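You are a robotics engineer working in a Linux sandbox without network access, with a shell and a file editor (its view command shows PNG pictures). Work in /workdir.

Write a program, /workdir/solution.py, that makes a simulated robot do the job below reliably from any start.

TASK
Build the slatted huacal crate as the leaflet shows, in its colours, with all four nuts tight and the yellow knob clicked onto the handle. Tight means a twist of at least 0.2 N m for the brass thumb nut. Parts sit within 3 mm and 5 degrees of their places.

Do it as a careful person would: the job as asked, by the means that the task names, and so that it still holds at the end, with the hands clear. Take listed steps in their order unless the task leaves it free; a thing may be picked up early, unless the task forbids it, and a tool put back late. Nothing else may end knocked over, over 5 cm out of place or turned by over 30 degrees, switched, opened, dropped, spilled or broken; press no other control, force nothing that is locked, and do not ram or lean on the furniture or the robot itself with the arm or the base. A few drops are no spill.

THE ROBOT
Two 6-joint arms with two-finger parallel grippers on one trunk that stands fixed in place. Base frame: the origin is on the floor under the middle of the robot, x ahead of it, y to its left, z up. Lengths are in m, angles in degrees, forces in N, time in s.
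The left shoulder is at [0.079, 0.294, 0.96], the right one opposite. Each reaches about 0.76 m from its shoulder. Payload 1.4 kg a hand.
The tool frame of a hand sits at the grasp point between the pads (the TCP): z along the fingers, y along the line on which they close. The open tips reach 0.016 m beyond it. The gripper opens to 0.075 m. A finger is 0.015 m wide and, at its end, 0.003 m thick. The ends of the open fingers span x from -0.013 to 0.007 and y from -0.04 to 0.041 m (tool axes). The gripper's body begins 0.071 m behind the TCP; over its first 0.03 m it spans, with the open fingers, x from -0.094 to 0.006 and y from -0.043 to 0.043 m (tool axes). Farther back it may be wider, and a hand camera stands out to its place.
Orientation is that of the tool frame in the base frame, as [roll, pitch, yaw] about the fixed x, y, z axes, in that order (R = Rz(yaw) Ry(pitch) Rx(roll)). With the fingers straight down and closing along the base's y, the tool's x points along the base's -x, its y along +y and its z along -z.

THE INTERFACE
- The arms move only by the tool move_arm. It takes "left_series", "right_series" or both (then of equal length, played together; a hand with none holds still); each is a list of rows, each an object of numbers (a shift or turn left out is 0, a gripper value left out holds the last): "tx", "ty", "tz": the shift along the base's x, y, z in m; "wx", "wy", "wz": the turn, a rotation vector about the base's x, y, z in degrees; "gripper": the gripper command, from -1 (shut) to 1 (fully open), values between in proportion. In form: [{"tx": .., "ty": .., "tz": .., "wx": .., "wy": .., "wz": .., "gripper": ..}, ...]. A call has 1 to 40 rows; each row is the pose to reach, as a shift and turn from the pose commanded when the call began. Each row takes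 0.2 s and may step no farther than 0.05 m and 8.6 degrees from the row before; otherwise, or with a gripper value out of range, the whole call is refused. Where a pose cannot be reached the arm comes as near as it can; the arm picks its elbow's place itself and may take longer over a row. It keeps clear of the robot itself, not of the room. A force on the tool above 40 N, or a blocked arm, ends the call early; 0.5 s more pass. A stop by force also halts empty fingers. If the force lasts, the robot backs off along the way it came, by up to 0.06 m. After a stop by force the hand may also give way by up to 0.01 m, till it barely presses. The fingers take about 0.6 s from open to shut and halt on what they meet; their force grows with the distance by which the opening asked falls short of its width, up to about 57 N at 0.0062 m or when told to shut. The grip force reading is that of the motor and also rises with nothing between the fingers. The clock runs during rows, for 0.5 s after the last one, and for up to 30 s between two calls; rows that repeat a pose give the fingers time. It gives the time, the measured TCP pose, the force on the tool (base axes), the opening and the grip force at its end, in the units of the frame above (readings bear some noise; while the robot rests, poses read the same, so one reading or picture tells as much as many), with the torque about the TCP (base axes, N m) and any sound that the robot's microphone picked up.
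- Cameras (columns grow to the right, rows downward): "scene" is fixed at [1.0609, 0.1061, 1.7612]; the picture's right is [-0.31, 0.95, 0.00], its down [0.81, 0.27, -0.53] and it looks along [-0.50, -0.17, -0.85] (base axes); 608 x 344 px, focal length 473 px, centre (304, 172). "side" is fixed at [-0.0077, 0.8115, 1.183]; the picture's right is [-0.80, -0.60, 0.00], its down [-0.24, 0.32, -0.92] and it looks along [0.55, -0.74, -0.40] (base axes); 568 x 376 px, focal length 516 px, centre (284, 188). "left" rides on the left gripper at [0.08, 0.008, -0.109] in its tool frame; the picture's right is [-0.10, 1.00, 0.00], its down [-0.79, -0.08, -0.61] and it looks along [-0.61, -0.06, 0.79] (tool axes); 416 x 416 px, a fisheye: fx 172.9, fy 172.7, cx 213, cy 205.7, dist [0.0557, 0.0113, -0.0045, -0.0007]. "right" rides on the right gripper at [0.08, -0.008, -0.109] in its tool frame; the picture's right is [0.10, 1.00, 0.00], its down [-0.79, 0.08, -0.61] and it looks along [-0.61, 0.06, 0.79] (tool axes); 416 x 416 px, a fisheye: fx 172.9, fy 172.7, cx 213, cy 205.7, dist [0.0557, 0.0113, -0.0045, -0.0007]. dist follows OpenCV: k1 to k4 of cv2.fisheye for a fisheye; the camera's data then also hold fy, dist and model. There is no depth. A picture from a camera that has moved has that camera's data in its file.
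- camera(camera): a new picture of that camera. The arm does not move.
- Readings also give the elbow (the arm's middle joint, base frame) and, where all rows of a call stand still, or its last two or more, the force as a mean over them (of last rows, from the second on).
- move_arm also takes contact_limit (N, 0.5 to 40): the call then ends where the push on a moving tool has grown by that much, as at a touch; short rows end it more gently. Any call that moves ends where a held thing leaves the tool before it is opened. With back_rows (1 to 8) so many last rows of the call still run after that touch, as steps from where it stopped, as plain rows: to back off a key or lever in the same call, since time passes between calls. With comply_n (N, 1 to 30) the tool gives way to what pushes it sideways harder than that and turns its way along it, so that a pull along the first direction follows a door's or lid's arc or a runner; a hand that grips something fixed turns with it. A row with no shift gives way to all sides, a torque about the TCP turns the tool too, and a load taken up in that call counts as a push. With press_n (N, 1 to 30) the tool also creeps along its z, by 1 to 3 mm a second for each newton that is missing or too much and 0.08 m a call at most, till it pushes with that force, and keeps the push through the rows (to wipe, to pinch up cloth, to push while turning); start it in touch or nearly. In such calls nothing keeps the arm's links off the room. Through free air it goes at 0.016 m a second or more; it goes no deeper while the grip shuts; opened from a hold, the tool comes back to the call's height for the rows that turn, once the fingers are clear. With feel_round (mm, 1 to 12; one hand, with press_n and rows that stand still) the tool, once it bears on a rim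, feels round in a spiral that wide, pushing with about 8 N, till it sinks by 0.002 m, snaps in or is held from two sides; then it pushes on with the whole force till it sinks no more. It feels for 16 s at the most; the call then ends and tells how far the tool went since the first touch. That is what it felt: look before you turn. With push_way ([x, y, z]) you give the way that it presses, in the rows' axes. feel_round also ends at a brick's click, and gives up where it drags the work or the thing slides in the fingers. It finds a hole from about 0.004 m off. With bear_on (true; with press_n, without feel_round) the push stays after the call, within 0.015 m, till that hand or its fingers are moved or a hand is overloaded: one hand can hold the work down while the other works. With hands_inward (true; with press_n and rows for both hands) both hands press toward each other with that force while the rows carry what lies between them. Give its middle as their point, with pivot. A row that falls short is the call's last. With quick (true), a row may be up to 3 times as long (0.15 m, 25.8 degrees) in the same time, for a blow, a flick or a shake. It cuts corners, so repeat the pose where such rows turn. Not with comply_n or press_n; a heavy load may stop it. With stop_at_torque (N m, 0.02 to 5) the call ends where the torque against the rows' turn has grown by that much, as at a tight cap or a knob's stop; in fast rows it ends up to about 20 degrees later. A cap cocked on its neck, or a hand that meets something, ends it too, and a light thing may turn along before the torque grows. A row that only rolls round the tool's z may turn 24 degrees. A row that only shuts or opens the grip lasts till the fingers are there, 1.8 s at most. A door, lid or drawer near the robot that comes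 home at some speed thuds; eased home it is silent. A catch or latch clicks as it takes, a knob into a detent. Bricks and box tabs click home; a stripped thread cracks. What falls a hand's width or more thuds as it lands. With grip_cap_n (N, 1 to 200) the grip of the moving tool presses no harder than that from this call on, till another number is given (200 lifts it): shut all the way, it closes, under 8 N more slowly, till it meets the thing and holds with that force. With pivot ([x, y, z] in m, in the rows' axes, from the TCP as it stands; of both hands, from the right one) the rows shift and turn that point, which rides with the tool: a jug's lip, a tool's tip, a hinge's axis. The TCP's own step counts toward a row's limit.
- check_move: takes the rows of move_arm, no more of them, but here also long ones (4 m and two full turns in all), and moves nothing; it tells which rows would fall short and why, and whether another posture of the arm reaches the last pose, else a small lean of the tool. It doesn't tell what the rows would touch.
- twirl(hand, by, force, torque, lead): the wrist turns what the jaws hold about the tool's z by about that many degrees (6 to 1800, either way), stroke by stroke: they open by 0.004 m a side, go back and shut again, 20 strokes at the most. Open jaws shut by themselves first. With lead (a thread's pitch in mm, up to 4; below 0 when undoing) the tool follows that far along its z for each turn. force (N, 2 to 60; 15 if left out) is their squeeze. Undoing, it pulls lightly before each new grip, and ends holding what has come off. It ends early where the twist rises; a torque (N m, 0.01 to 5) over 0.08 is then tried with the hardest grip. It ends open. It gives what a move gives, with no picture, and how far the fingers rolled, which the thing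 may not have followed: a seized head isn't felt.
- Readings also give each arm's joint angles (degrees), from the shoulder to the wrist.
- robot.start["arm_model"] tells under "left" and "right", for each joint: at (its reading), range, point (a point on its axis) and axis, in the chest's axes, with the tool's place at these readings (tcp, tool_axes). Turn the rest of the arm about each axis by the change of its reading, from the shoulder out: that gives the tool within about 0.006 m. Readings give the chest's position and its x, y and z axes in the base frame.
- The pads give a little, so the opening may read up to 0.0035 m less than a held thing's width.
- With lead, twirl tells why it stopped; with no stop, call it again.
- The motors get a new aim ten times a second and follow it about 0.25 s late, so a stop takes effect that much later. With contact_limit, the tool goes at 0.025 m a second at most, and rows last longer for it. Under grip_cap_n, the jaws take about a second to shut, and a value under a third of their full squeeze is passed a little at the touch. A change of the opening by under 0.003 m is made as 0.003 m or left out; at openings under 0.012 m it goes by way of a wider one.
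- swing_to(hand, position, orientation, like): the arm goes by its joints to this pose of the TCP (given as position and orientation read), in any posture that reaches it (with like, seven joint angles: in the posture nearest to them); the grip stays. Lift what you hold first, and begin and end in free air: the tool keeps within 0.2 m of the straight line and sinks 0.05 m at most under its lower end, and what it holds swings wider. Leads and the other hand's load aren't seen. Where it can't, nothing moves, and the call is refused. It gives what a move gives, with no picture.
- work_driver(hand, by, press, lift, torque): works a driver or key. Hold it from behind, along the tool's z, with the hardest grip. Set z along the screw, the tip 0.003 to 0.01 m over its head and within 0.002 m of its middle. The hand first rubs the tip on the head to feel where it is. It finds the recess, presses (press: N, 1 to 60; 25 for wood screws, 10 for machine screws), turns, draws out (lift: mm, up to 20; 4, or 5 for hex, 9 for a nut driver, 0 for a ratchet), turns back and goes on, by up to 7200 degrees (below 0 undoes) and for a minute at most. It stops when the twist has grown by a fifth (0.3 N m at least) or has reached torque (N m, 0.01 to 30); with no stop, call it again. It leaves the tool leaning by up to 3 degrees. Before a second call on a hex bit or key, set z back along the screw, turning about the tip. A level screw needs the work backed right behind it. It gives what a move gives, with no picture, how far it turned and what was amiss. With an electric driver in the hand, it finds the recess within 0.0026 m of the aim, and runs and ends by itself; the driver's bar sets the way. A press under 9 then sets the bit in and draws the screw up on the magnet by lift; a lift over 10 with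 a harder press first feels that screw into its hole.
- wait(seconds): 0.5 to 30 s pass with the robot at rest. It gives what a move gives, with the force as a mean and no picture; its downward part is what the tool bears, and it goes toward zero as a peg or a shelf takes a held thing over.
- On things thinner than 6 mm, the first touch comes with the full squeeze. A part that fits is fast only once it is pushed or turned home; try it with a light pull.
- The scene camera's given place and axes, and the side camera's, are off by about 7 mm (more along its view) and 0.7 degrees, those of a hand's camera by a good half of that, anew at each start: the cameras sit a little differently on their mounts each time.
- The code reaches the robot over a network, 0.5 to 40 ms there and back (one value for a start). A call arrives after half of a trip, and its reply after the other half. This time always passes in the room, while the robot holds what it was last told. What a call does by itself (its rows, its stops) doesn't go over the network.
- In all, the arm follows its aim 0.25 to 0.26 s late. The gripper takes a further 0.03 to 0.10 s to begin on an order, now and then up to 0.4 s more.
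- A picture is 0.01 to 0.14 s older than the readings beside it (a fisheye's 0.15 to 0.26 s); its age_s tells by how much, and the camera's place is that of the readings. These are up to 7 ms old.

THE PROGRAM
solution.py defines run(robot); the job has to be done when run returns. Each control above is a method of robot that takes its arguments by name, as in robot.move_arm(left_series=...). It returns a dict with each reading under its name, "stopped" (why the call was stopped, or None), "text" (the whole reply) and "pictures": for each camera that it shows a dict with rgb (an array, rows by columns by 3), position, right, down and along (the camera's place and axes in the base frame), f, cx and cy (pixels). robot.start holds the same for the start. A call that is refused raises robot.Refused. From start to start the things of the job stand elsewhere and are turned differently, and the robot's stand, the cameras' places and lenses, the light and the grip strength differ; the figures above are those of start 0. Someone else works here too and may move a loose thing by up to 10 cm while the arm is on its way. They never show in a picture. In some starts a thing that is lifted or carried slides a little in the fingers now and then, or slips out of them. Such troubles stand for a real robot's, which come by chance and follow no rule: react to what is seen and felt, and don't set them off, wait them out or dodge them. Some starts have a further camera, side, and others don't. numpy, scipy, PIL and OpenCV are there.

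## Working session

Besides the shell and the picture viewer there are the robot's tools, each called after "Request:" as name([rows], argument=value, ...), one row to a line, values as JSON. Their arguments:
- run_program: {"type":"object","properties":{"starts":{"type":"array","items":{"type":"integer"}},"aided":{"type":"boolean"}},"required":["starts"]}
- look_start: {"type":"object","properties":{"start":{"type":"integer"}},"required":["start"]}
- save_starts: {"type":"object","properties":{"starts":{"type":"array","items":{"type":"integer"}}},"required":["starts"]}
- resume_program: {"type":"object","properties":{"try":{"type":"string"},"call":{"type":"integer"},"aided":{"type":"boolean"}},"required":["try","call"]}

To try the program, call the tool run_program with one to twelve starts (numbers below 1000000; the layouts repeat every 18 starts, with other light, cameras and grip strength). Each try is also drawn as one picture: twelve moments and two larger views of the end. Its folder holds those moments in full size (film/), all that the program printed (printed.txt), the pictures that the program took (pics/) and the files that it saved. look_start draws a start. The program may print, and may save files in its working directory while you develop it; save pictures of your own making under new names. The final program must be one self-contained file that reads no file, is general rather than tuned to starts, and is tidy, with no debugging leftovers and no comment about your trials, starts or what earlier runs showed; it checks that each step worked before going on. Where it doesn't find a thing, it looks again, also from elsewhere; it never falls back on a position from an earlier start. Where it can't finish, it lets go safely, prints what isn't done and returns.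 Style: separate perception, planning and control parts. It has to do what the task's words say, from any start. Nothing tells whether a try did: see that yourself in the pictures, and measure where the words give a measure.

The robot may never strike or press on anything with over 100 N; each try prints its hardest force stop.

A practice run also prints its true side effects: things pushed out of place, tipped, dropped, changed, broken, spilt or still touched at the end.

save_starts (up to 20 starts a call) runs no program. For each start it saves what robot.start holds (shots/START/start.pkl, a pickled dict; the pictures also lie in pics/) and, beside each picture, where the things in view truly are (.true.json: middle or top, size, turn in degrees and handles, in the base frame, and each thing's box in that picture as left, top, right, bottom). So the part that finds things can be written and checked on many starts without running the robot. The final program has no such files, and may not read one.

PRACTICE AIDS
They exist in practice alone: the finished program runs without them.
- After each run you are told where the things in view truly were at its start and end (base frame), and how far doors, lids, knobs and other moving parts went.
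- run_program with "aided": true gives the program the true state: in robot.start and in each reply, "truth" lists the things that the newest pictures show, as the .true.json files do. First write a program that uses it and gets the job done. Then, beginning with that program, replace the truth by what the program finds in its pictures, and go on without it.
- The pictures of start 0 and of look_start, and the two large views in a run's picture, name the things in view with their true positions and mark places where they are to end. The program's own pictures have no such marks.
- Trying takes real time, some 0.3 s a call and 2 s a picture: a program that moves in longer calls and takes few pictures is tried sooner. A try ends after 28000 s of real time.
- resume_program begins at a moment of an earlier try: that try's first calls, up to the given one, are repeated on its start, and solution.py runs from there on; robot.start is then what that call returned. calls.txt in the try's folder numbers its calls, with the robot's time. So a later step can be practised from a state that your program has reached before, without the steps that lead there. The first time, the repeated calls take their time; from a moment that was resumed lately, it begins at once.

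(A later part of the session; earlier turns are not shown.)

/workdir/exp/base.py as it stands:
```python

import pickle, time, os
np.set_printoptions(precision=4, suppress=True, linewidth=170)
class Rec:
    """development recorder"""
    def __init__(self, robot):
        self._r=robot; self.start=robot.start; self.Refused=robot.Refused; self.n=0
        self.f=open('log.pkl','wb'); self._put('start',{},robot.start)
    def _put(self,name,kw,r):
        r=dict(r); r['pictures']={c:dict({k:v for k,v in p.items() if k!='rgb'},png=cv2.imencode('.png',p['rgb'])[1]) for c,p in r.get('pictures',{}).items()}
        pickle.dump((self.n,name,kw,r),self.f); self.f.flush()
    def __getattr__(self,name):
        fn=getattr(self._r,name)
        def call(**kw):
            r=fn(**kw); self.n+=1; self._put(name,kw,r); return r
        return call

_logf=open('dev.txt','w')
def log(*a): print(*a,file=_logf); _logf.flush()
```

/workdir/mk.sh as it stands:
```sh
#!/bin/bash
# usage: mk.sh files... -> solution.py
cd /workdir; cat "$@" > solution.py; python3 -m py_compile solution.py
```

Request:
run_program(starts=[0,1,2,3,5,7,9,10,12,13,16,17], aided=true)

```text
start 0: the program ran to its end; ended at 267 s after 200 calls; force stops 0; side effects: hu nut0 on the floor; picture: runs/029_start0/film.png
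truly, at the start (base frame, m): huacal floor middle [0.626, -0.023, 0.803], turned 158.0 degrees; short slat middle [0.557, -0.194, 0.747], turned -10.0 degrees; short slat middle [0.665, -0.287, 0.747], turned 3.0 degrees; red slat middle [0.585, 0.278, 0.747], turned 2.0 degrees; red slat middle [0.565, 0.115, 0.747], turned 0.0 degrees; short slat middle [0.679, -0.33, 0.747], turned 180.0 degrees; short slat middle [0.6, -0.374, 0.747], turned 0.0 degrees; white slat middle [0.579, 0.165, 0.747], turned 3.0 degrees; white slat middle [0.55, 0.326, 0.747], turned -1.0 degrees; short slat middle [0.423, -0.298, 0.747], turned 178.0 degrees; short slat middle [0.523, -0.511, 0.747], turned 34.0 degrees; green slat middle [0.562, 0.407, 0.747], turned 3.0 degrees; green slat middle [0.565, 0.221, 0.747], turned 0.0 degrees; blue handle end middle [0.374, -0.446, 0.773], turned -76.0 degrees; blue handle end middle [0.595, -0.601, 0.773], turned 1.0 degrees; wooden handle rod middle [0.413, -0.071, 0.758], turned 168.0 degrees
truly, at the end (base frame, m): huacal floor middle [0.626, -0.023, 0.803], turned 158.0 degrees; short slat middle [0.557, -0.194, 0.747], turned -10.0 degrees; short slat middle [0.665, -0.287, 0.747], turned 3.0 degrees; red slat middle [0.585, 0.278, 0.747], turned 2.0 degrees; red slat middle [0.565, 0.115, 0.747], turned 0.0 degrees; short slat middle [0.679, -0.33, 0.747], turned 180.0 degrees; short slat middle [0.6, -0.374, 0.747], turned 0.0 degrees; white slat middle [0.579, 0.165, 0.747], turned 3.0 degrees; white slat middle [0.55, 0.326, 0.747], turned -1.0 degrees; short slat middle [0.446, -0.28, 0.747], turned -174.0 degrees; short slat middle [0.523, -0.511, 0.747], turned 34.0 degrees; green slat middle [0.562, 0.407, 0.747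], turned 3.0 degrees; green slat middle [0.565, 0.221, 0.747], turned 0.0 degrees; blue handle end middle [0.415, -0.439, 0.773], turned -65.0 degrees; blue handle end middle [0.595, -0.601, 0.773], turned 1.0 degrees; wooden handle rod middle [0.413, -0.071, 0.758], turned 168.0 degrees
nut round MISSING
blue 0 check0
knob 1 1 0 check0
short 0 check0
Not done: layer 1 of the slats, layer 2 of the slats, layer 3 of the slats, layer 4 of the slats, layer 5 of the slats, layer 6 of the slats, layer 7 of the slats, setting the nuts on, tightening the nuts, the handle rod, the knob.
calls 199

start 1: the program ran to its end; ended at 379 s after 293 calls; force stops 0; side effects: none; picture: runs/029_start1/film.png
truly, at the start (base frame, m): huacal floor middle [0.43, -0.036, 0.803], turned -88.0 degrees; short slat middle [0.547, -0.049, 0.747], turned 89.0 degrees; short slat middle [0.527, -0.292, 0.747], turned -6.0 degrees; red slat middle [0.596, 0.294, 0.747], turned -1.0 degrees; red slat middle [0.511, 0.118, 0.747], turned -179.0 degrees; short slat middle [0.515, -0.205, 0.747], turned -24.0 degrees; short slat middle [0.558, -0.47, 0.747], turned 23.0 degrees; white slat middle [0.241, -0.002, 0.747], turned 87.0 degrees; white slat middle [0.346, 0.318, 0.747], turned 7.0 degrees; short slat middle [0.303, -0.457, 0.747], turned -104.0 degrees; short slat middle [0.542, -0.593, 0.747], turned 32.0 degrees; green slat middle [0.515, 0.412, 0.747], turned 4.0 degrees; green slat middle [0.413, 0.236, 0.747], turned -1.0 degrees; blue handle end middle [0.276, -0.273, 0.773], turned 146.0 degrees; blue handle end middle [0.381, -0.306, 0.773], turned -83.0 degrees; wooden handle rod middle [0.309, -0.051, 0.758], turned -180.0 degrees
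truly, at the end (base frame, m): huacal floor middle [0.43, -0.036, 0.803], turned -88.0 degrees; short slat middle [0.547, -0.049, 0.747], turned 89.0 degrees; short slat middle [0.527, -0.292, 0.747], turned -6.0 degrees; red slat middle [0.596, 0.294, 0.747], turned -1.0 degrees; red slat middle [0.511, 0.118, 0.747], turned -179.0 degrees; short slat middle [0.515, -0.205, 0.747], turned -24.0 degrees; short slat middle [0.558, -0.47, 0.747], turned 23.0 degrees; white slat middle [0.241, -0.002, 0.747], turned 87.0 degrees; white slat middle [0.346, 0.318, 0.747], turned 7.0 degrees; short slat middle [0.337, -0.559, 0.747], turned -43.0 degrees; short slat middle [0.542, -0.593, 0.747], turned 32.0 degrees; green slat middle [0.515, 0.412, 0.747], turned 4.0 degrees; green slat middle [0.413, 0.236, 0.747], turned -1.0 degrees; blue handle end middle [0.276, -0.273, 0.773], turned 146.0 degrees; blue handle end middle [0.443, -0.403, 0.773], turned -63.0 degrees; wooden handle rod middle [0.309, -0.051, 0.758], turned 180.0 degrees
nut ?2 2 1 0 check0
blue 0 check0
knob ?0 0 check0
short 0 check0
nut ?1 1 1 1 0 check2 2 1 0 check0
Not done: layer 1 of the slats, layer 2 of the slats, layer 3 of the slats, layer 4 of the slats, layer 5 of the slats, layer 6 of the slats, layer 7 of the slats, setting the nuts on, tightening the nuts, the handle rod, the knob.
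calls 292

start 2: the program ran to its end; ended at 309 s after 237 calls; force stops 0; side effects: none; picture: runs/029_start2/film.png
truly, at the start (base frame, m): huacal floor middle [0.482, -0.116, 0.803], turned -91.0 degrees; short slat middle [0.32, -0.347, 0.747], turned 114.0 degrees; short slat middle [0.651, -0.305, 0.747], turned 12.0 degrees; red slat middle [0.495, 0.195, 0.747], turned 9.0 degrees; red slat middle [0.577, 0.044, 0.747], turned 175.0 degrees; short slat middle [0.563, -0.402, 0.747], turned 155.0 degrees; short slat middle [0.484, -0.619, 0.747], turned 96.0 degrees; white slat middle [0.546, 0.126, 0.747], turned -7.0 degrees; white slat middle [0.529, 0.252, 0.747], turned 2.0 degrees; short slat middle [0.635, -0.617, 0.747], turned -176.0 degrees; short slat middle [0.65, -0.493, 0.747], turned -170.0 degrees; green slat middle [0.571, 0.331, 0.747], turned -19.0 degrees; green slat middle [0.293, 0.158, 0.747], turned 92.0 degrees; blue handle end middle [0.339, -0.476, 0.773], turned 170.0 degrees; blue handle end middle [0.432, -0.331, 0.773], turned -84.0 degrees; wooden handle rod middle [0.362, -0.116, 0.758], turned 175.0 degrees
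truly, at the end (base frame, m): huacal floor middle [0.482, -0.116, 0.803], turned -91.0 degrees; short slat middle [0.356, -0.563, 0.747], turned 140.0 degrees; short slat middle [0.651, -0.305, 0.747], turned 12.0 degrees; red slat middle [0.495, 0.195, 0.747], turned 9.0 degrees; red slat middle [0.577, 0.044, 0.747], turned 175.0 degrees; short slat middle [0.563, -0.402, 0.747], turned 155.0 degrees; short slat middle [0.484, -0.619, 0.747], turned 96.0 degrees; white slat middle [0.546, 0.126, 0.747], turned -7.0 degrees; white slat middle [0.529, 0.252, 0.747], turned 2.0 degrees; short slat middle [0.635, -0.617, 0.747], turned -176.0 degrees; short slat middle [0.65, -0.493, 0.747], turned -170.0 degrees; green slat middle [0.571, 0.331, 0.747], turned -19.0 degrees; green slat middle [0.293, 0.158, 0.747], turned 92.0 degrees; blue handle end middle [0.479, -0.453, 0.773], turned -15.0 degrees; blue handle end middle [0.432, -0.331, 0.773], turned -84.0 degrees; wooden handle rod middle [0.362, -0.116, 0.758], turned 175.0 degrees
nut ?2 0 check0
blue round 1 0 check0
knob ?0 0 check0
short 0 check0
nut ?2 2 1 1 0 check0
Not done: layer 1 of the slats, layer 2 of the slats, layer 3 of the slats, layer 4 of the slats, layer 5 of the slats, layer 6 of the slats, layer 7 of the slats, setting the nuts on, tightening the nuts, the handle rod, the knob.
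calls 236

start 3: the program ran to its end; ended at 235 s after 181 calls; force stops 0; side effects: none; picture: runs/029_start3/film.png
truly, at the start (base frame, m): huacal floor middle [0.47, 0.098, 0.803], turned -93.0 degrees; short slat middle [0.606, 0.126, 0.747], turned -80.0 degrees; short slat middle [0.563, -0.045, 0.747], turned 177.0 degrees; red slat middle [0.536, 0.447, 0.747], turned -15.0 degrees; red slat middle [0.619, 0.3, 0.747], turned 7.0 degrees; short slat middle [0.501, -0.11, 0.747], turned 166.0 degrees; short slat middle [0.524, -0.175, 0.747], turned -7.0 degrees; white slat middle [0.246, 0.254, 0.747], turned 82.0 degrees; white slat middle [0.565, 0.625, 0.747], turned -13.0 degrees; short slat middle [0.479, -0.226, 0.747], turned 0.0 degrees; short slat middle [0.503, -0.387, 0.747], turned -123.0 degrees; green slat middle [0.478, 0.537, 0.747], turned 1.0 degrees; green slat middle [0.472, 0.373, 0.747], turned 0.0 degrees; blue handle end middle [0.351, -0.366, 0.773], turned 31.0 degrees; blue handle end middle [0.311, -0.095, 0.773], turned -94.0 degrees; wooden handle rod middle [0.325, 0.178, 0.758], turned 174.0 degrees
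truly, at the end (base frame, m): huacal floor middle [0.47, 0.098, 0.803], turned -93.0 degrees; short slat middle [0.606, 0.126, 0.747], turned -80.0 degrees; short slat middle [0.563, -0.045, 0.747], turned 177.0 degrees; red slat middle [0.536, 0.447, 0.747], turned -15.0 degrees; red slat middle [0.634, 0.302, 0.747], turned 6.0 degrees; short slat middle [0.501, -0.11, 0.747], turned 166.0 degrees; short slat middle [0.524, -0.175, 0.747], turned -7.0 degrees; white slat middle [0.246, 0.254, 0.747], turned 82.0 degrees; white slat middle [0.565, 0.625, 0.747], turned -13.0 degrees; short slat middle [0.391, -0.309, 0.747], turned -31.0 degrees; short slat middle [0.503, -0.387, 0.747], turned -123.0 degrees; green slat middle [0.478, 0.537, 0.747], turned 1.0 degrees; green slat middle [0.472, 0.373, 0.747], turned 0.0 degrees; blue handle end middle [0.316, -0.485, 0.773], turned -31.0 degrees; blue handle end middle [0.311, -0.095, 0.773], turned -94.0 degrees; wooden handle rod middle [0.325, 0.178, 0.758], turned 174.0 degrees
nut round MISSING
blue S:the right arm was stopped: out MISSING
knob S:the right arm was stopped: out MISSING
short round 1 0 check0
Not done: layer 1 of the slats, layer 2 of the slats, layer 3 of the slats, layer 4 of the slats, layer 5 of the slats, layer 6 of the slats, layer 7 of the slats, setting the nuts on, tightening the nuts, the handle rod, the knob.
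calls 180

start 5: the program ran to its end; ended at 270 s after 215 calls; force stops 0; side effects: hu nut3 on the floor; picture: runs/029_start5/film.png
truly, at the start (base frame, m): huacal floor middle [0.507, -0.003, 0.803], turned -88.0 degrees; short slat middle [0.544, -0.148, 0.747], turned 3.0 degrees; short slat middle [0.524, -0.22, 0.747], turned 2.0 degrees; red slat middle [0.507, 0.352, 0.747], turned 8.0 degrees; red slat middle [0.502, 0.158, 0.747], turned 177.0 degrees; short slat middle [0.584, -0.315, 0.747], turned -19.0 degrees; short slat middle [0.587, -0.385, 0.747], turned 176.0 degrees; white slat middle [0.515, 0.221, 0.747], turned 5.0 degrees; white slat middle [0.298, 0.423, 0.747], turned 95.0 degrees; short slat middle [0.383, -0.469, 0.747], turned -67.0 degrees; short slat middle [0.551, -0.45, 0.747], turned 7.0 degrees; green slat middle [0.5, 0.443, 0.747], turned -5.0 degrees; green slat middle [0.51, 0.272, 0.747], turned 1.0 degrees; blue handle end middle [0.353, -0.309, 0.773], turned 160.0 degrees; blue handle end middle [0.295, -0.152, 0.773], turned -91.0 degrees; wooden handle rod middle [0.393, -0.006, 0.758], turned -180.0 degrees
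truly, at the end (base frame, m): huacal floor middle [0.507, -0.003, 0.803], turned -88.0 degrees; short slat middle [0.544, -0.148, 0.747], turned 3.0 degrees; short slat middle [0.524, -0.22, 0.747], turned 2.0 degrees; red slat middle [0.507, 0.352, 0.747], turned 8.0 degrees; red slat middle [0.502, 0.158, 0.747], turned 177.0 degrees; short slat middle [0.584, -0.315, 0.747], turned -19.0 degrees; short slat middle [0.587, -0.385, 0.747], turned 176.0 degrees; white slat middle [0.515, 0.221, 0.747], turned 5.0 degrees; white slat middle [0.298, 0.423, 0.747], turned 95.0 degrees; short slat middle [0.374, -0.429, 0.747], turned -38.0 degrees; short slat middle [0.551, -0.45, 0.747], turned 7.0 degrees; green slat middle [0.5, 0.443, 0.747], turned -5.0 degrees; green slat middle [0.51, 0.272, 0.747], turned 1.0 degrees; blue handle end middle [0.408, -0.317, 0.773], turned 145.0 degrees; blue handle end middle [0.295, -0.152, 0.773], turned -91.0 degrees; wooden handle rod middle [0.393, -0.006, 0.758], turned -180.0 degrees
nut round ?1 S:the nut part is not where it w round ?1 S:the nut part is not where it w round MISSING
blue 0 check0
knob ?0 0 check0
short 0 check0
Not done: layer 1 of the slats, layer 2 of the slats, layer 3 of the slats, layer 4 of the slats, layer 5 of the slats, layer 6 of the slats, layer 7 of the slats, setting the nuts on, tightening the nuts, the handle rod, the knob.
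calls 214

start 7: the program ran to its end; ended at 298 s after 226 calls; force stops 0; side effects: none; picture: runs/029_start7/film.png
truly, at the start (base frame, m): huacal floor middle [0.572, -0.05, 0.803], turned -148.0 degrees; short slat middle [0.631, -0.232, 0.747], turned 4.0 degrees; short slat middle [0.453, -0.219, 0.747], turned 171.0 degrees; red slat middle [0.573, 0.232, 0.747], turned -1.0 degrees; red slat middle [0.608, 0.115, 0.747], turned 4.0 degrees; short slat middle [0.532, -0.318, 0.747], turned -15.0 degrees; short slat middle [0.486, -0.577, 0.747], turned 7.0 degrees; white slat middle [0.398, 0.166, 0.747], turned -3.0 degrees; white slat middle [0.641, 0.326, 0.747], turned -6.0 degrees; short slat middle [0.584, -0.39, 0.747], turned -176.0 degrees; short slat middle [0.592, -0.47, 0.747], turned -18.0 degrees; green slat middle [0.368, 0.375, 0.747], turned 97.0 degrees; green slat middle [0.531, 0.48, 0.747], turned -27.0 degrees; blue handle end middle [0.335, -0.514, 0.773], turned 127.0 degrees; blue handle end middle [0.324, -0.338, 0.773], turned -98.0 degrees; wooden handle rod middle [0.359, -0.051, 0.758], turned -180.0 degrees
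truly, at the end (base frame, m): huacal floor middle [0.572, -0.05, 0.803], turned -148.0 degrees; short slat middle [0.631, -0.232, 0.747], turned 4.0 degrees; short slat middle [0.444, -0.202, 0.747], turned -161.0 degrees; red slat middle [0.573, 0.232, 0.747], turned -1.0 degrees; red slat middle [0.608, 0.115, 0.747], turned 4.0 degrees; short slat middle [0.532, -0.318, 0.747], turned -15.0 degrees; short slat middle [0.486, -0.577, 0.747], turned 7.0 degrees; white slat middle [0.398, 0.166, 0.747], turned -3.0 degrees; white slat middle [0.641, 0.326, 0.747], turned -6.0 degrees; short slat middle [0.584, -0.39, 0.747], turned -176.0 degrees; short slat middle [0.592, -0.47, 0.747], turned -18.0 degrees; green slat middle [0.368, 0.375, 0.747], turned 97.0 degrees; green slat middle [0.531, 0.48, 0.747], turned -27.0 degrees; blue handle end middle [0.335, -0.514, 0.773], turned 127.0 degrees; blue handle end middle [0.331, -0.421, 0.773], turned -45.0 degrees; wooden handle rod middle [0.359, -0.051, 0.758], turned 180.0 degrees
nut ?0 0 check0
blue S:the right arm was stopped: out MISSING
knob 1 0 check0
short 0 check0
nut ?1 1 2 1 0 check0
Not done: layer 1 of the slats, layer 2 of the slats, layer 3 of the slats, layer 4 of the slats, layer 5 of the slats, layer 6 of the slats, layer 7 of the slats, setting the nuts on, tightening the nuts, the handle rod, the knob.
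calls 225

start 9: the program ran to its end; ended at 326 s after 254 calls; force stops 0; side effects: none; picture: runs/029_start9/film.png
truly, at the start (base frame, m): huacal floor middle [0.537, -0.002, 0.803], turned 43.0 degrees; short slat middle [0.549, -0.172, 0.747], turned -2.0 degrees; short slat middle [0.554, -0.23, 0.747], turned -2.0 degrees; red slat middle [0.584, 0.317, 0.747], turned 4.0 degrees; red slat middle [0.529, 0.166, 0.747], turned -3.0 degrees; short slat middle [0.557, -0.28, 0.747], turned -3.0 degrees; short slat middle [0.537, -0.329, 0.747], turned 5.0 degrees; white slat middle [0.515, 0.218, 0.747], turned 0.0 degrees; white slat middle [0.545, 0.419, 0.747], turned 5.0 degrees; short slat middle [0.659, -0.413, 0.747], turned -176.0 degrees; short slat middle [0.478, -0.403, 0.747], turned -15.0 degrees; green slat middle [0.572, 0.52, 0.747], turned 162.0 degrees; green slat middle [0.537, 0.265, 0.747], turned 2.0 degrees; blue handle end middle [0.413, -0.257, 0.773], turned -105.0 degrees; blue handle end middle [0.346, -0.216, 0.773], turned 98.0 degrees; wooden handle rod middle [0.356, 0.092, 0.758], turned -172.0 degrees
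truly, at the end (base frame, m): huacal floor middle [0.537, -0.002, 0.803], turned 43.0 degrees; short slat middle [0.549, -0.172, 0.747], turned -2.0 degrees; short slat middle [0.554, -0.23, 0.747], turned -2.0 degrees; red slat middle [0.584, 0.317, 0.747], turned 4.0 degrees; red slat middle [0.529, 0.166, 0.747], turned -3.0 degrees; short slat middle [0.557, -0.28, 0.747], turned -3.0 degrees; short slat middle [0.537, -0.329, 0.747], turned 5.0 degrees; white slat middle [0.515, 0.218, 0.747], turned 0.0 degrees; white slat middle [0.545, 0.419, 0.747], turned 5.0 degrees; short slat middle [0.659, -0.413, 0.747], turned -176.0 degrees; short slat middle [0.376, -0.349, 0.747], turned -31.0 degrees; green slat middle [0.572, 0.52, 0.747], turned 162.0 degrees; green slat middle [0.537, 0.265, 0.747], turned 2.0 degrees; blue handle end middle [0.383, -0.53, 0.773], turned 102.0 degrees; blue handle end middle [0.346, -0.216, 0.773], turned 98.0 degrees; wooden handle rod middle [0.356, 0.092, 0.758], turned -172.0 degrees
nut ?2 2 1 1 0 check0
blue 0 check0
knob 1 0 check0
short round 1 0 check0
nut ?0 0 check0
Not done: layer 1 of the slats, layer 2 of the slats, layer 3 of the slats, layer 4 of the slats, layer 5 of the slats, layer 6 of the slats, layer 7 of the slats, setting the nuts on, tightening the nuts, the handle rod, the knob.
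calls 253

start 10: the program ran to its end; ended at 282 s after 220 calls; force stops 0; side effects: none; picture: runs/029_start10/film.png
truly, at the start (base frame, m): huacal floor middle [0.485, 0.043, 0.803], turned -172.0 degrees; short slat middle [0.537, -0.123, 0.747], turned -4.0 degrees; short slat middle [0.544, -0.169, 0.747], turned 2.0 degrees; red slat middle [0.268, 0.395, 0.747], turned -96.0 degrees; red slat middle [0.487, 0.208, 0.747], turned -7.0 degrees; short slat middle [0.522, -0.22, 0.747], turned 4.0 degrees; short slat middle [0.548, -0.297, 0.747], turned 173.0 degrees; white slat middle [0.426, 0.266, 0.747], turned -3.0 degrees; white slat middle [0.473, 0.409, 0.747], turned -8.0 degrees; short slat middle [0.301, -0.437, 0.747], turned 16.0 degrees; short slat middle [0.663, -0.381, 0.747], turned -3.0 degrees; green slat middle [0.477, 0.579, 0.747], turned 127.0 degrees; green slat middle [0.426, 0.328, 0.747], turned -7.0 degrees; blue handle end middle [0.342, -0.188, 0.773], turned 131.0 degrees; blue handle end middle [0.305, -0.319, 0.773], turned 148.0 degrees; wooden handle rod middle [0.311, 0.098, 0.758], turned -177.0 degrees
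truly, at the end (base frame, m): huacal floor middle [0.485, 0.043, 0.803], turned -172.0 degrees; short slat middle [0.537, -0.123, 0.747], turned -4.0 degrees; short slat middle [0.544, -0.169, 0.747], turned 2.0 degrees; red slat middle [0.323, 0.539, 0.747], turned -131.0 degrees; red slat middle [0.487, 0.208, 0.747], turned -7.0 degrees; short slat middle [0.522, -0.22, 0.747], turned 4.0 degrees; short slat middle [0.548, -0.297, 0.747], turned 173.0 degrees; white slat middle [0.426, 0.266, 0.747], turned -3.0 degrees; white slat middle [0.473, 0.409, 0.747], turned -8.0 degrees; short slat middle [0.301, -0.437, 0.747], turned 16.0 degrees; short slat middle [0.663, -0.381, 0.747], turned -3.0 degrees; green slat middle [0.48, 0.582, 0.747], turned 128.0 degrees; green slat middle [0.426, 0.328, 0.747], turned -7.0 degrees; blue handle end middle [0.304, -0.226, 0.773], turned 119.0 degrees; blue handle end middle [0.305, -0.319, 0.773], turned 148.0 degrees; wooden handle rod middle [0.311, 0.098, 0.758], turned -177.0 degrees
nut ?1 1 1 0 check0
blue S:the right arm was stopped: out MISSING
knob 0 check0
red 0 check0
nut round ?1 S:the nut part is not where it w round ?1 S:the nut part is not where it w round ?1 S:the nut part is not where it w round ?1 1 NOWAY
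Not done: layer 1 of the slats, layer 2 of the slats, layer 3 of the slats, layer 4 of the slats, layer 5 of the slats, layer 6 of the slats, layer 7 of the slats, setting the nuts on, tightening the nuts, the handle rod, the knob.
calls 219

start 12: the program ran to its end; ended at 295 s after 222 calls; force stops 0; side effects: hu knob on the floor; picture: runs/029_start12/film.png
truly, at the start (base frame, m): huacal floor middle [0.56, 0.05, 0.803], turned -90.0 degrees; short slat middle [0.677, 0.12, 0.747], turned 92.0 degrees; short slat middle [0.61, -0.132, 0.747], turned -20.0 degrees; red slat middle [0.599, 0.38, 0.747], turned 2.0 degrees; red slat middle [0.45, 0.214, 0.747], turned 6.0 degrees; short slat middle [0.374, -0.293, 0.747], turned 63.0 degrees; short slat middle [0.346, -0.026, 0.747], turned 104.0 degrees; white slat middle [0.548, 0.27, 0.747], turned 4.0 degrees; white slat middle [0.588, 0.432, 0.747], turned 3.0 degrees; short slat middle [0.691, -0.312, 0.747], turned -19.0 degrees; short slat middle [0.552, -0.389, 0.747], turned -12.0 degrees; green slat middle [0.465, 0.581, 0.747], turned 17.0 degrees; green slat middle [0.522, 0.327, 0.747], turned 6.0 degrees; blue handle end middle [0.468, -0.499, 0.773], turned -47.0 degrees; blue handle end middle [0.466, -0.238, 0.773], turned 86.0 degrees; wooden handle rod middle [0.422, 0.0, 0.758], turned 176.0 degrees
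truly, at the end (base frame, m): huacal floor middle [0.56, 0.05, 0.803], turned -90.0 degrees; short slat middle [0.677, 0.12, 0.747], turned 92.0 degrees; short slat middle [0.61, -0.132, 0.747], turned -20.0 degrees; red slat middle [0.599, 0.38, 0.747], turned 2.0 degrees; red slat middle [0.45, 0.214, 0.747], turned 6.0 degrees; short slat middle [0.374, -0.293, 0.747], turned 63.0 degrees; short slat middle [0.397, 0.452, 0.747], turned -154.0 degrees; white slat middle [0.548, 0.27, 0.747], turned 4.0 degrees; white slat middle [0.588, 0.432, 0.747], turned 3.0 degrees; short slat middle [0.691, -0.312, 0.747], turned -19.0 degrees; short slat middle [0.552, -0.389, 0.747], turned -12.0 degrees; green slat middle [0.465, 0.581, 0.747], turned 17.0 degrees; green slat middle [0.522, 0.327, 0.747], turned 6.0 degrees; blue handle end middle [0.468, -0.499, 0.773], turned -47.0 degrees; blue handle end middle [0.526, -0.259, 0.773], turned -38.0 degrees; wooden handle rod middle [0.424, -0.001, 0.758], turned 173.0 degrees
nut ?2 2 S:the left arm was stopped: stop 2 0 check0
blue 0 check0
knob round MISSING
short 0 check0
nut ?0 0 check0
Not done: layer 1 of the slats, layer 2 of the slats, layer 3 of the slats, layer 4 of the slats, layer 5 of the slats, layer 6 of the slats, layer 7 of the slats, setting the nuts on, tightening the nuts, the handle rod, the knob.
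calls 221

start 13: the program ran to its end; ended at 170 s after 136 calls; force stops 0; side effects: none; picture: runs/029_start13/film.png
truly, at the start (base frame, m): huacal floor middle [0.52, -0.04, 0.803], turned -90.0 degrees; short slat middle [0.544, -0.184, 0.747], turned 3.0 degrees; short slat middle [0.489, -0.348, 0.747], turned -16.0 degrees; red slat middle [0.515, 0.274, 0.747], turned 0.0 degrees; red slat middle [0.568, 0.112, 0.747], turned 1.0 degrees; short slat middle [0.538, -0.429, 0.747], turned -179.0 degrees; short slat middle [0.519, -0.275, 0.747], turned 171.0 degrees; white slat middle [0.52, 0.167, 0.747], turned -3.0 degrees; white slat middle [0.582, 0.337, 0.747], turned 166.0 degrees; short slat middle [0.586, -0.553, 0.747], turned 164.0 degrees; short slat middle [0.523, -0.473, 0.747], turned 1.0 degrees; green slat middle [0.549, 0.477, 0.747], turned 144.0 degrees; green slat middle [0.418, 0.218, 0.747], turned -179.0 degrees; blue handle end middle [0.325, -0.402, 0.773], turned 76.0 degrees; blue handle end middle [0.311, -0.164, 0.773], turned 74.0 degrees; wooden handle rod middle [0.394, -0.133, 0.758], turned -172.0 degrees
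truly, at the end (base frame, m): huacal floor middle [0.52, -0.04, 0.803], turned -90.0 degrees; short slat middle [0.544, -0.184, 0.747], turned 3.0 degrees; short slat middle [0.361, -0.355, 0.747], turned -10.0 degrees; red slat middle [0.515, 0.274, 0.747], turned 0.0 degrees; red slat middle [0.568, 0.112, 0.747], turned 1.0 degrees; short slat middle [0.538, -0.429, 0.747], turned -179.0 degrees; short slat middle [0.519, -0.275, 0.747], turned 171.0 degrees; white slat middle [0.52, 0.167, 0.747], turned -3.0 degrees; white slat middle [0.582, 0.337, 0.747], turned 166.0 degrees; short slat middle [0.586, -0.553, 0.747], turned 164.0 degrees; short slat middle [0.523, -0.473, 0.747], turned 1.0 degrees; green slat middle [0.549, 0.477, 0.747], turned 144.0 degrees; green slat middle [0.418, 0.218, 0.747], turned -179.0 degrees; blue handle end middle [0.369, -0.573, 0.773], turned 105.0 degrees; blue handle end middle [0.311, -0.164, 0.773], turned 74.0 degrees; wooden handle rod middle [0.394, -0.133, 0.758], turned -172.0 degrees
nut ?0 0 check0
blue 0 check0
knob ?0 0 check0
short 0 check0
nut ?0 0 check0
Not done: layer 1 of the slats, layer 2 of the slats, layer 3 of the slats, layer 4 of the slats, layer 5 of the slats, layer 6 of the slats, layer 7 of the slats, setting the nuts on, tightening the nuts, the handle rod, the knob.
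calls 135

start 16: the program ran to its end; ended at 410 s after 304 calls; force stops 0; side effects: none; picture: runs/029_start16/film.png
truly, at the start (base frame, m): huacal floor middle [0.536, 0.087, 0.803], turned 36.0 degrees; short slat middle [0.295, -0.118, 0.747], turned 69.0 degrees; short slat middle [0.557, -0.164, 0.747], turned 7.0 degrees; red slat middle [0.513, 0.423, 0.747], turned 2.0 degrees; red slat middle [0.576, 0.268, 0.747], turned 173.0 degrees; short slat middle [0.639, -0.424, 0.747], turned 44.0 degrees; short slat middle [0.569, -0.223, 0.747], turned -5.0 degrees; white slat middle [0.515, 0.318, 0.747], turned 0.0 degrees; white slat middle [0.515, 0.477, 0.747], turned 0.0 degrees; short slat middle [0.571, -0.271, 0.747], turned 0.0 degrees; short slat middle [0.58, -0.318, 0.747], turned 5.0 degrees; green slat middle [0.529, 0.613, 0.747], turned -161.0 degrees; green slat middle [0.492, 0.36, 0.747], turned -2.0 degrees; blue handle end middle [0.402, -0.12, 0.773], turned -121.0 degrees; blue handle end middle [0.421, -0.346, 0.773], turned 96.0 degrees; wooden handle rod middle [0.341, 0.207, 0.758], turned -177.0 degrees
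truly, at the end (base frame, m): huacal floor middle [0.536, 0.087, 0.803], turned 36.0 degrees; short slat middle [0.373, -0.174, 0.747], turned 15.0 degrees; short slat middle [0.557, -0.164, 0.747], turned 7.0 degrees; red slat middle [0.513, 0.423, 0.747], turned 2.0 degrees; red slat middle [0.576, 0.268, 0.747], turned 173.0 degrees; short slat middle [0.639, -0.424, 0.747], turned 44.0 degrees; short slat middle [0.569, -0.223, 0.747], turned -5.0 degrees; white slat middle [0.515, 0.318, 0.747], turned 0.0 degrees; white slat middle [0.515, 0.477, 0.747], turned 0.0 degrees; short slat middle [0.571, -0.271, 0.747], turned 0.0 degrees; short slat middle [0.58, -0.318, 0.747], turned 5.0 degrees; green slat middle [0.529, 0.613, 0.747], turned -161.0 degrees; green slat middle [0.492, 0.36, 0.747], turned -2.0 degrees; blue handle end middle [0.353, -0.244, 0.773], turned -180.0 degrees; blue handle end middle [0.421, -0.346, 0.773], turned 96.0 degrees; wooden handle rod middle [0.341, 0.207, 0.758], turned -177.0 degrees
nut ?2 2 1 0 check0
blue round 1 S:there is no free way 1 0 check0
knob 1 0 check0
short 1 0 check0
nut ?0 0 check0
Not done: layer 1 of the slats, layer 2 of the slats, layer 3 of the slats, layer 4 of the slats, layer 5 of the slats, layer 6 of the slats, layer 7 of the slats, setting the nuts on, tightening the nuts, the handle rod, the knob.
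calls 303

start 17: the program ran to its end; ended at 157 s after 124 calls; force stops 0; side effects: none; picture: runs/029_start17/film.png
truly, at the start (base frame, m): huacal floor middle [0.536, -0.055, 0.803], turned -42.0 degrees; short slat middle [0.533, -0.211, 0.747], turned 3.0 degrees; short slat middle [0.561, -0.282, 0.747], turned -5.0 degrees; red slat middle [0.458, 0.266, 0.747], turned 0.0 degrees; red slat middle [0.553, 0.112, 0.747], turned 1.0 degrees; short slat middle [0.552, -0.436, 0.747], turned 171.0 degrees; short slat middle [0.634, -0.377, 0.747], turned 2.0 degrees; white slat middle [0.502, 0.163, 0.747], turned -3.0 degrees; white slat middle [0.454, 0.311, 0.747], turned 0.0 degrees; short slat middle [0.537, -0.553, 0.747], turned -116.0 degrees; short slat middle [0.311, -0.444, 0.747], turned -74.0 degrees; green slat middle [0.441, 0.496, 0.747], turned 141.0 degrees; green slat middle [0.505, 0.217, 0.747], turned 2.0 degrees; blue handle end middle [0.336, -0.261, 0.773], turned 66.0 degrees; blue handle end middle [0.436, -0.329, 0.773], turned -83.0 degrees; wooden handle rod middle [0.363, 0.031, 0.758], turned -179.0 degrees
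truly, at the end (base frame, m): huacal floor middle [0.536, -0.055, 0.803], turned -42.0 degrees; short slat middle [0.533, -0.211, 0.747], turned 3.0 degrees; short slat middle [0.561, -0.282, 0.747], turned -5.0 degrees; red slat middle [0.458, 0.266, 0.747], turned 0.0 degrees; red slat middle [0.553, 0.112, 0.747], turned 1.0 degrees; short slat middle [0.552, -0.436, 0.747], turned 171.0 degrees; short slat middle [0.634, -0.377, 0.747], turned 2.0 degrees; white slat middle [0.502, 0.163, 0.747], turned -3.0 degrees; white slat middle [0.454, 0.311, 0.747], turned 0.0 degrees; short slat middle [0.537, -0.553, 0.747], turned -116.0 degrees; short slat middle [0.34, -0.438, 0.747], turned -25.0 degrees; green slat middle [0.444, 0.498, 0.747], turned 142.0 degrees; green slat middle [0.505, 0.217, 0.747], turned 2.0 degrees; blue handle end middle [0.336, -0.261, 0.773], turned 66.0 degrees; blue handle end middle [0.4, -0.597, 0.773], turned -75.0 degrees; wooden handle rod middle [0.363, 0.031, 0.758], turned -179.0 degrees
nut ?0 0 check0
blue 0 check0
knob S:the knob part is not where it  MISSING
short 0 check0
nut ?0 0 check0
Not done: layer 1 of the slats, layer 2 of the slats, layer 3 of the slats, layer 4 of the slats, layer 5 of the slats, layer 6 of the slats, layer 7 of the slats, setting the nuts on, tightening the nuts, the handle rod, the knob.
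calls 123
```

```bash
cd /workdir; ls; ls src exp runs | head -100; wc -l src/*.py; cat bld.sh
```

```text
__pycache__
bench
bld.sh
exp
mk.sh
pics
runs
shots
solution.py
src
src_023
src_027
src_028
start0
tmp
tools_view.py
exp:
base.py
crude.py
e1.py
e10.py
e11.py
e12.py
e13.py
e14.py
e15.py
e16.py
e2.py
e3.py
e4.py
e5.py
e6.py
e7.py
e8.py
e9.py
run.py
run2.py
simple.py

runs:
002_start4
003_start0
004_start1
004_start10
004_start3
004_start5
005_start10
005_start19
005_start3
006_start0
006_start1
006_start8
007_start19
008_start0
008_start1
008_start11
008_start14
008_start15
008_start4
008_start6
008_start9
009_start1
009_start9
010_start0
010_start1
010_start11
010_start9
011_start0
011_start1
011_start9
012_start1
012_start9
013_start9
014_start9
015_start9
016_start9
017_start9
018_start9
019_start9
020_start9
021_start9
022_start9
023_start10
023_start12
023_start13
023_start16
023_start17
023_start2
023_start3
023_start5
023_start7
024_start17
024_start2
025_start21
025_start23
025_start35
026_start23
027_start36
027_start37
027_start40
027_start42
027_start44
027_start45
027_start46
027_start47
027_start48
027_start49
027_start50
027_start51
028_start0
028_start1
028_start10
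028_start12
028_start13
028_start16
028_start17
   102 src/a_geometry.py
    98 src/b_kinematics.py
   191 src/c_parts.py
   365 src/d_vision.py
   232 src/e_detect.py
   329 src/f_world.py
   508 src/g_plan.py
   157 src/h_control.py
   517 src/i_skills.py
   325 src/j_job.py
  2824 total
#!/bin/bash
cd /workdir; ./mk.sh src/[a-j]_*.py exp/base.py exp/run2.py exp/${1:-e13}.py
```

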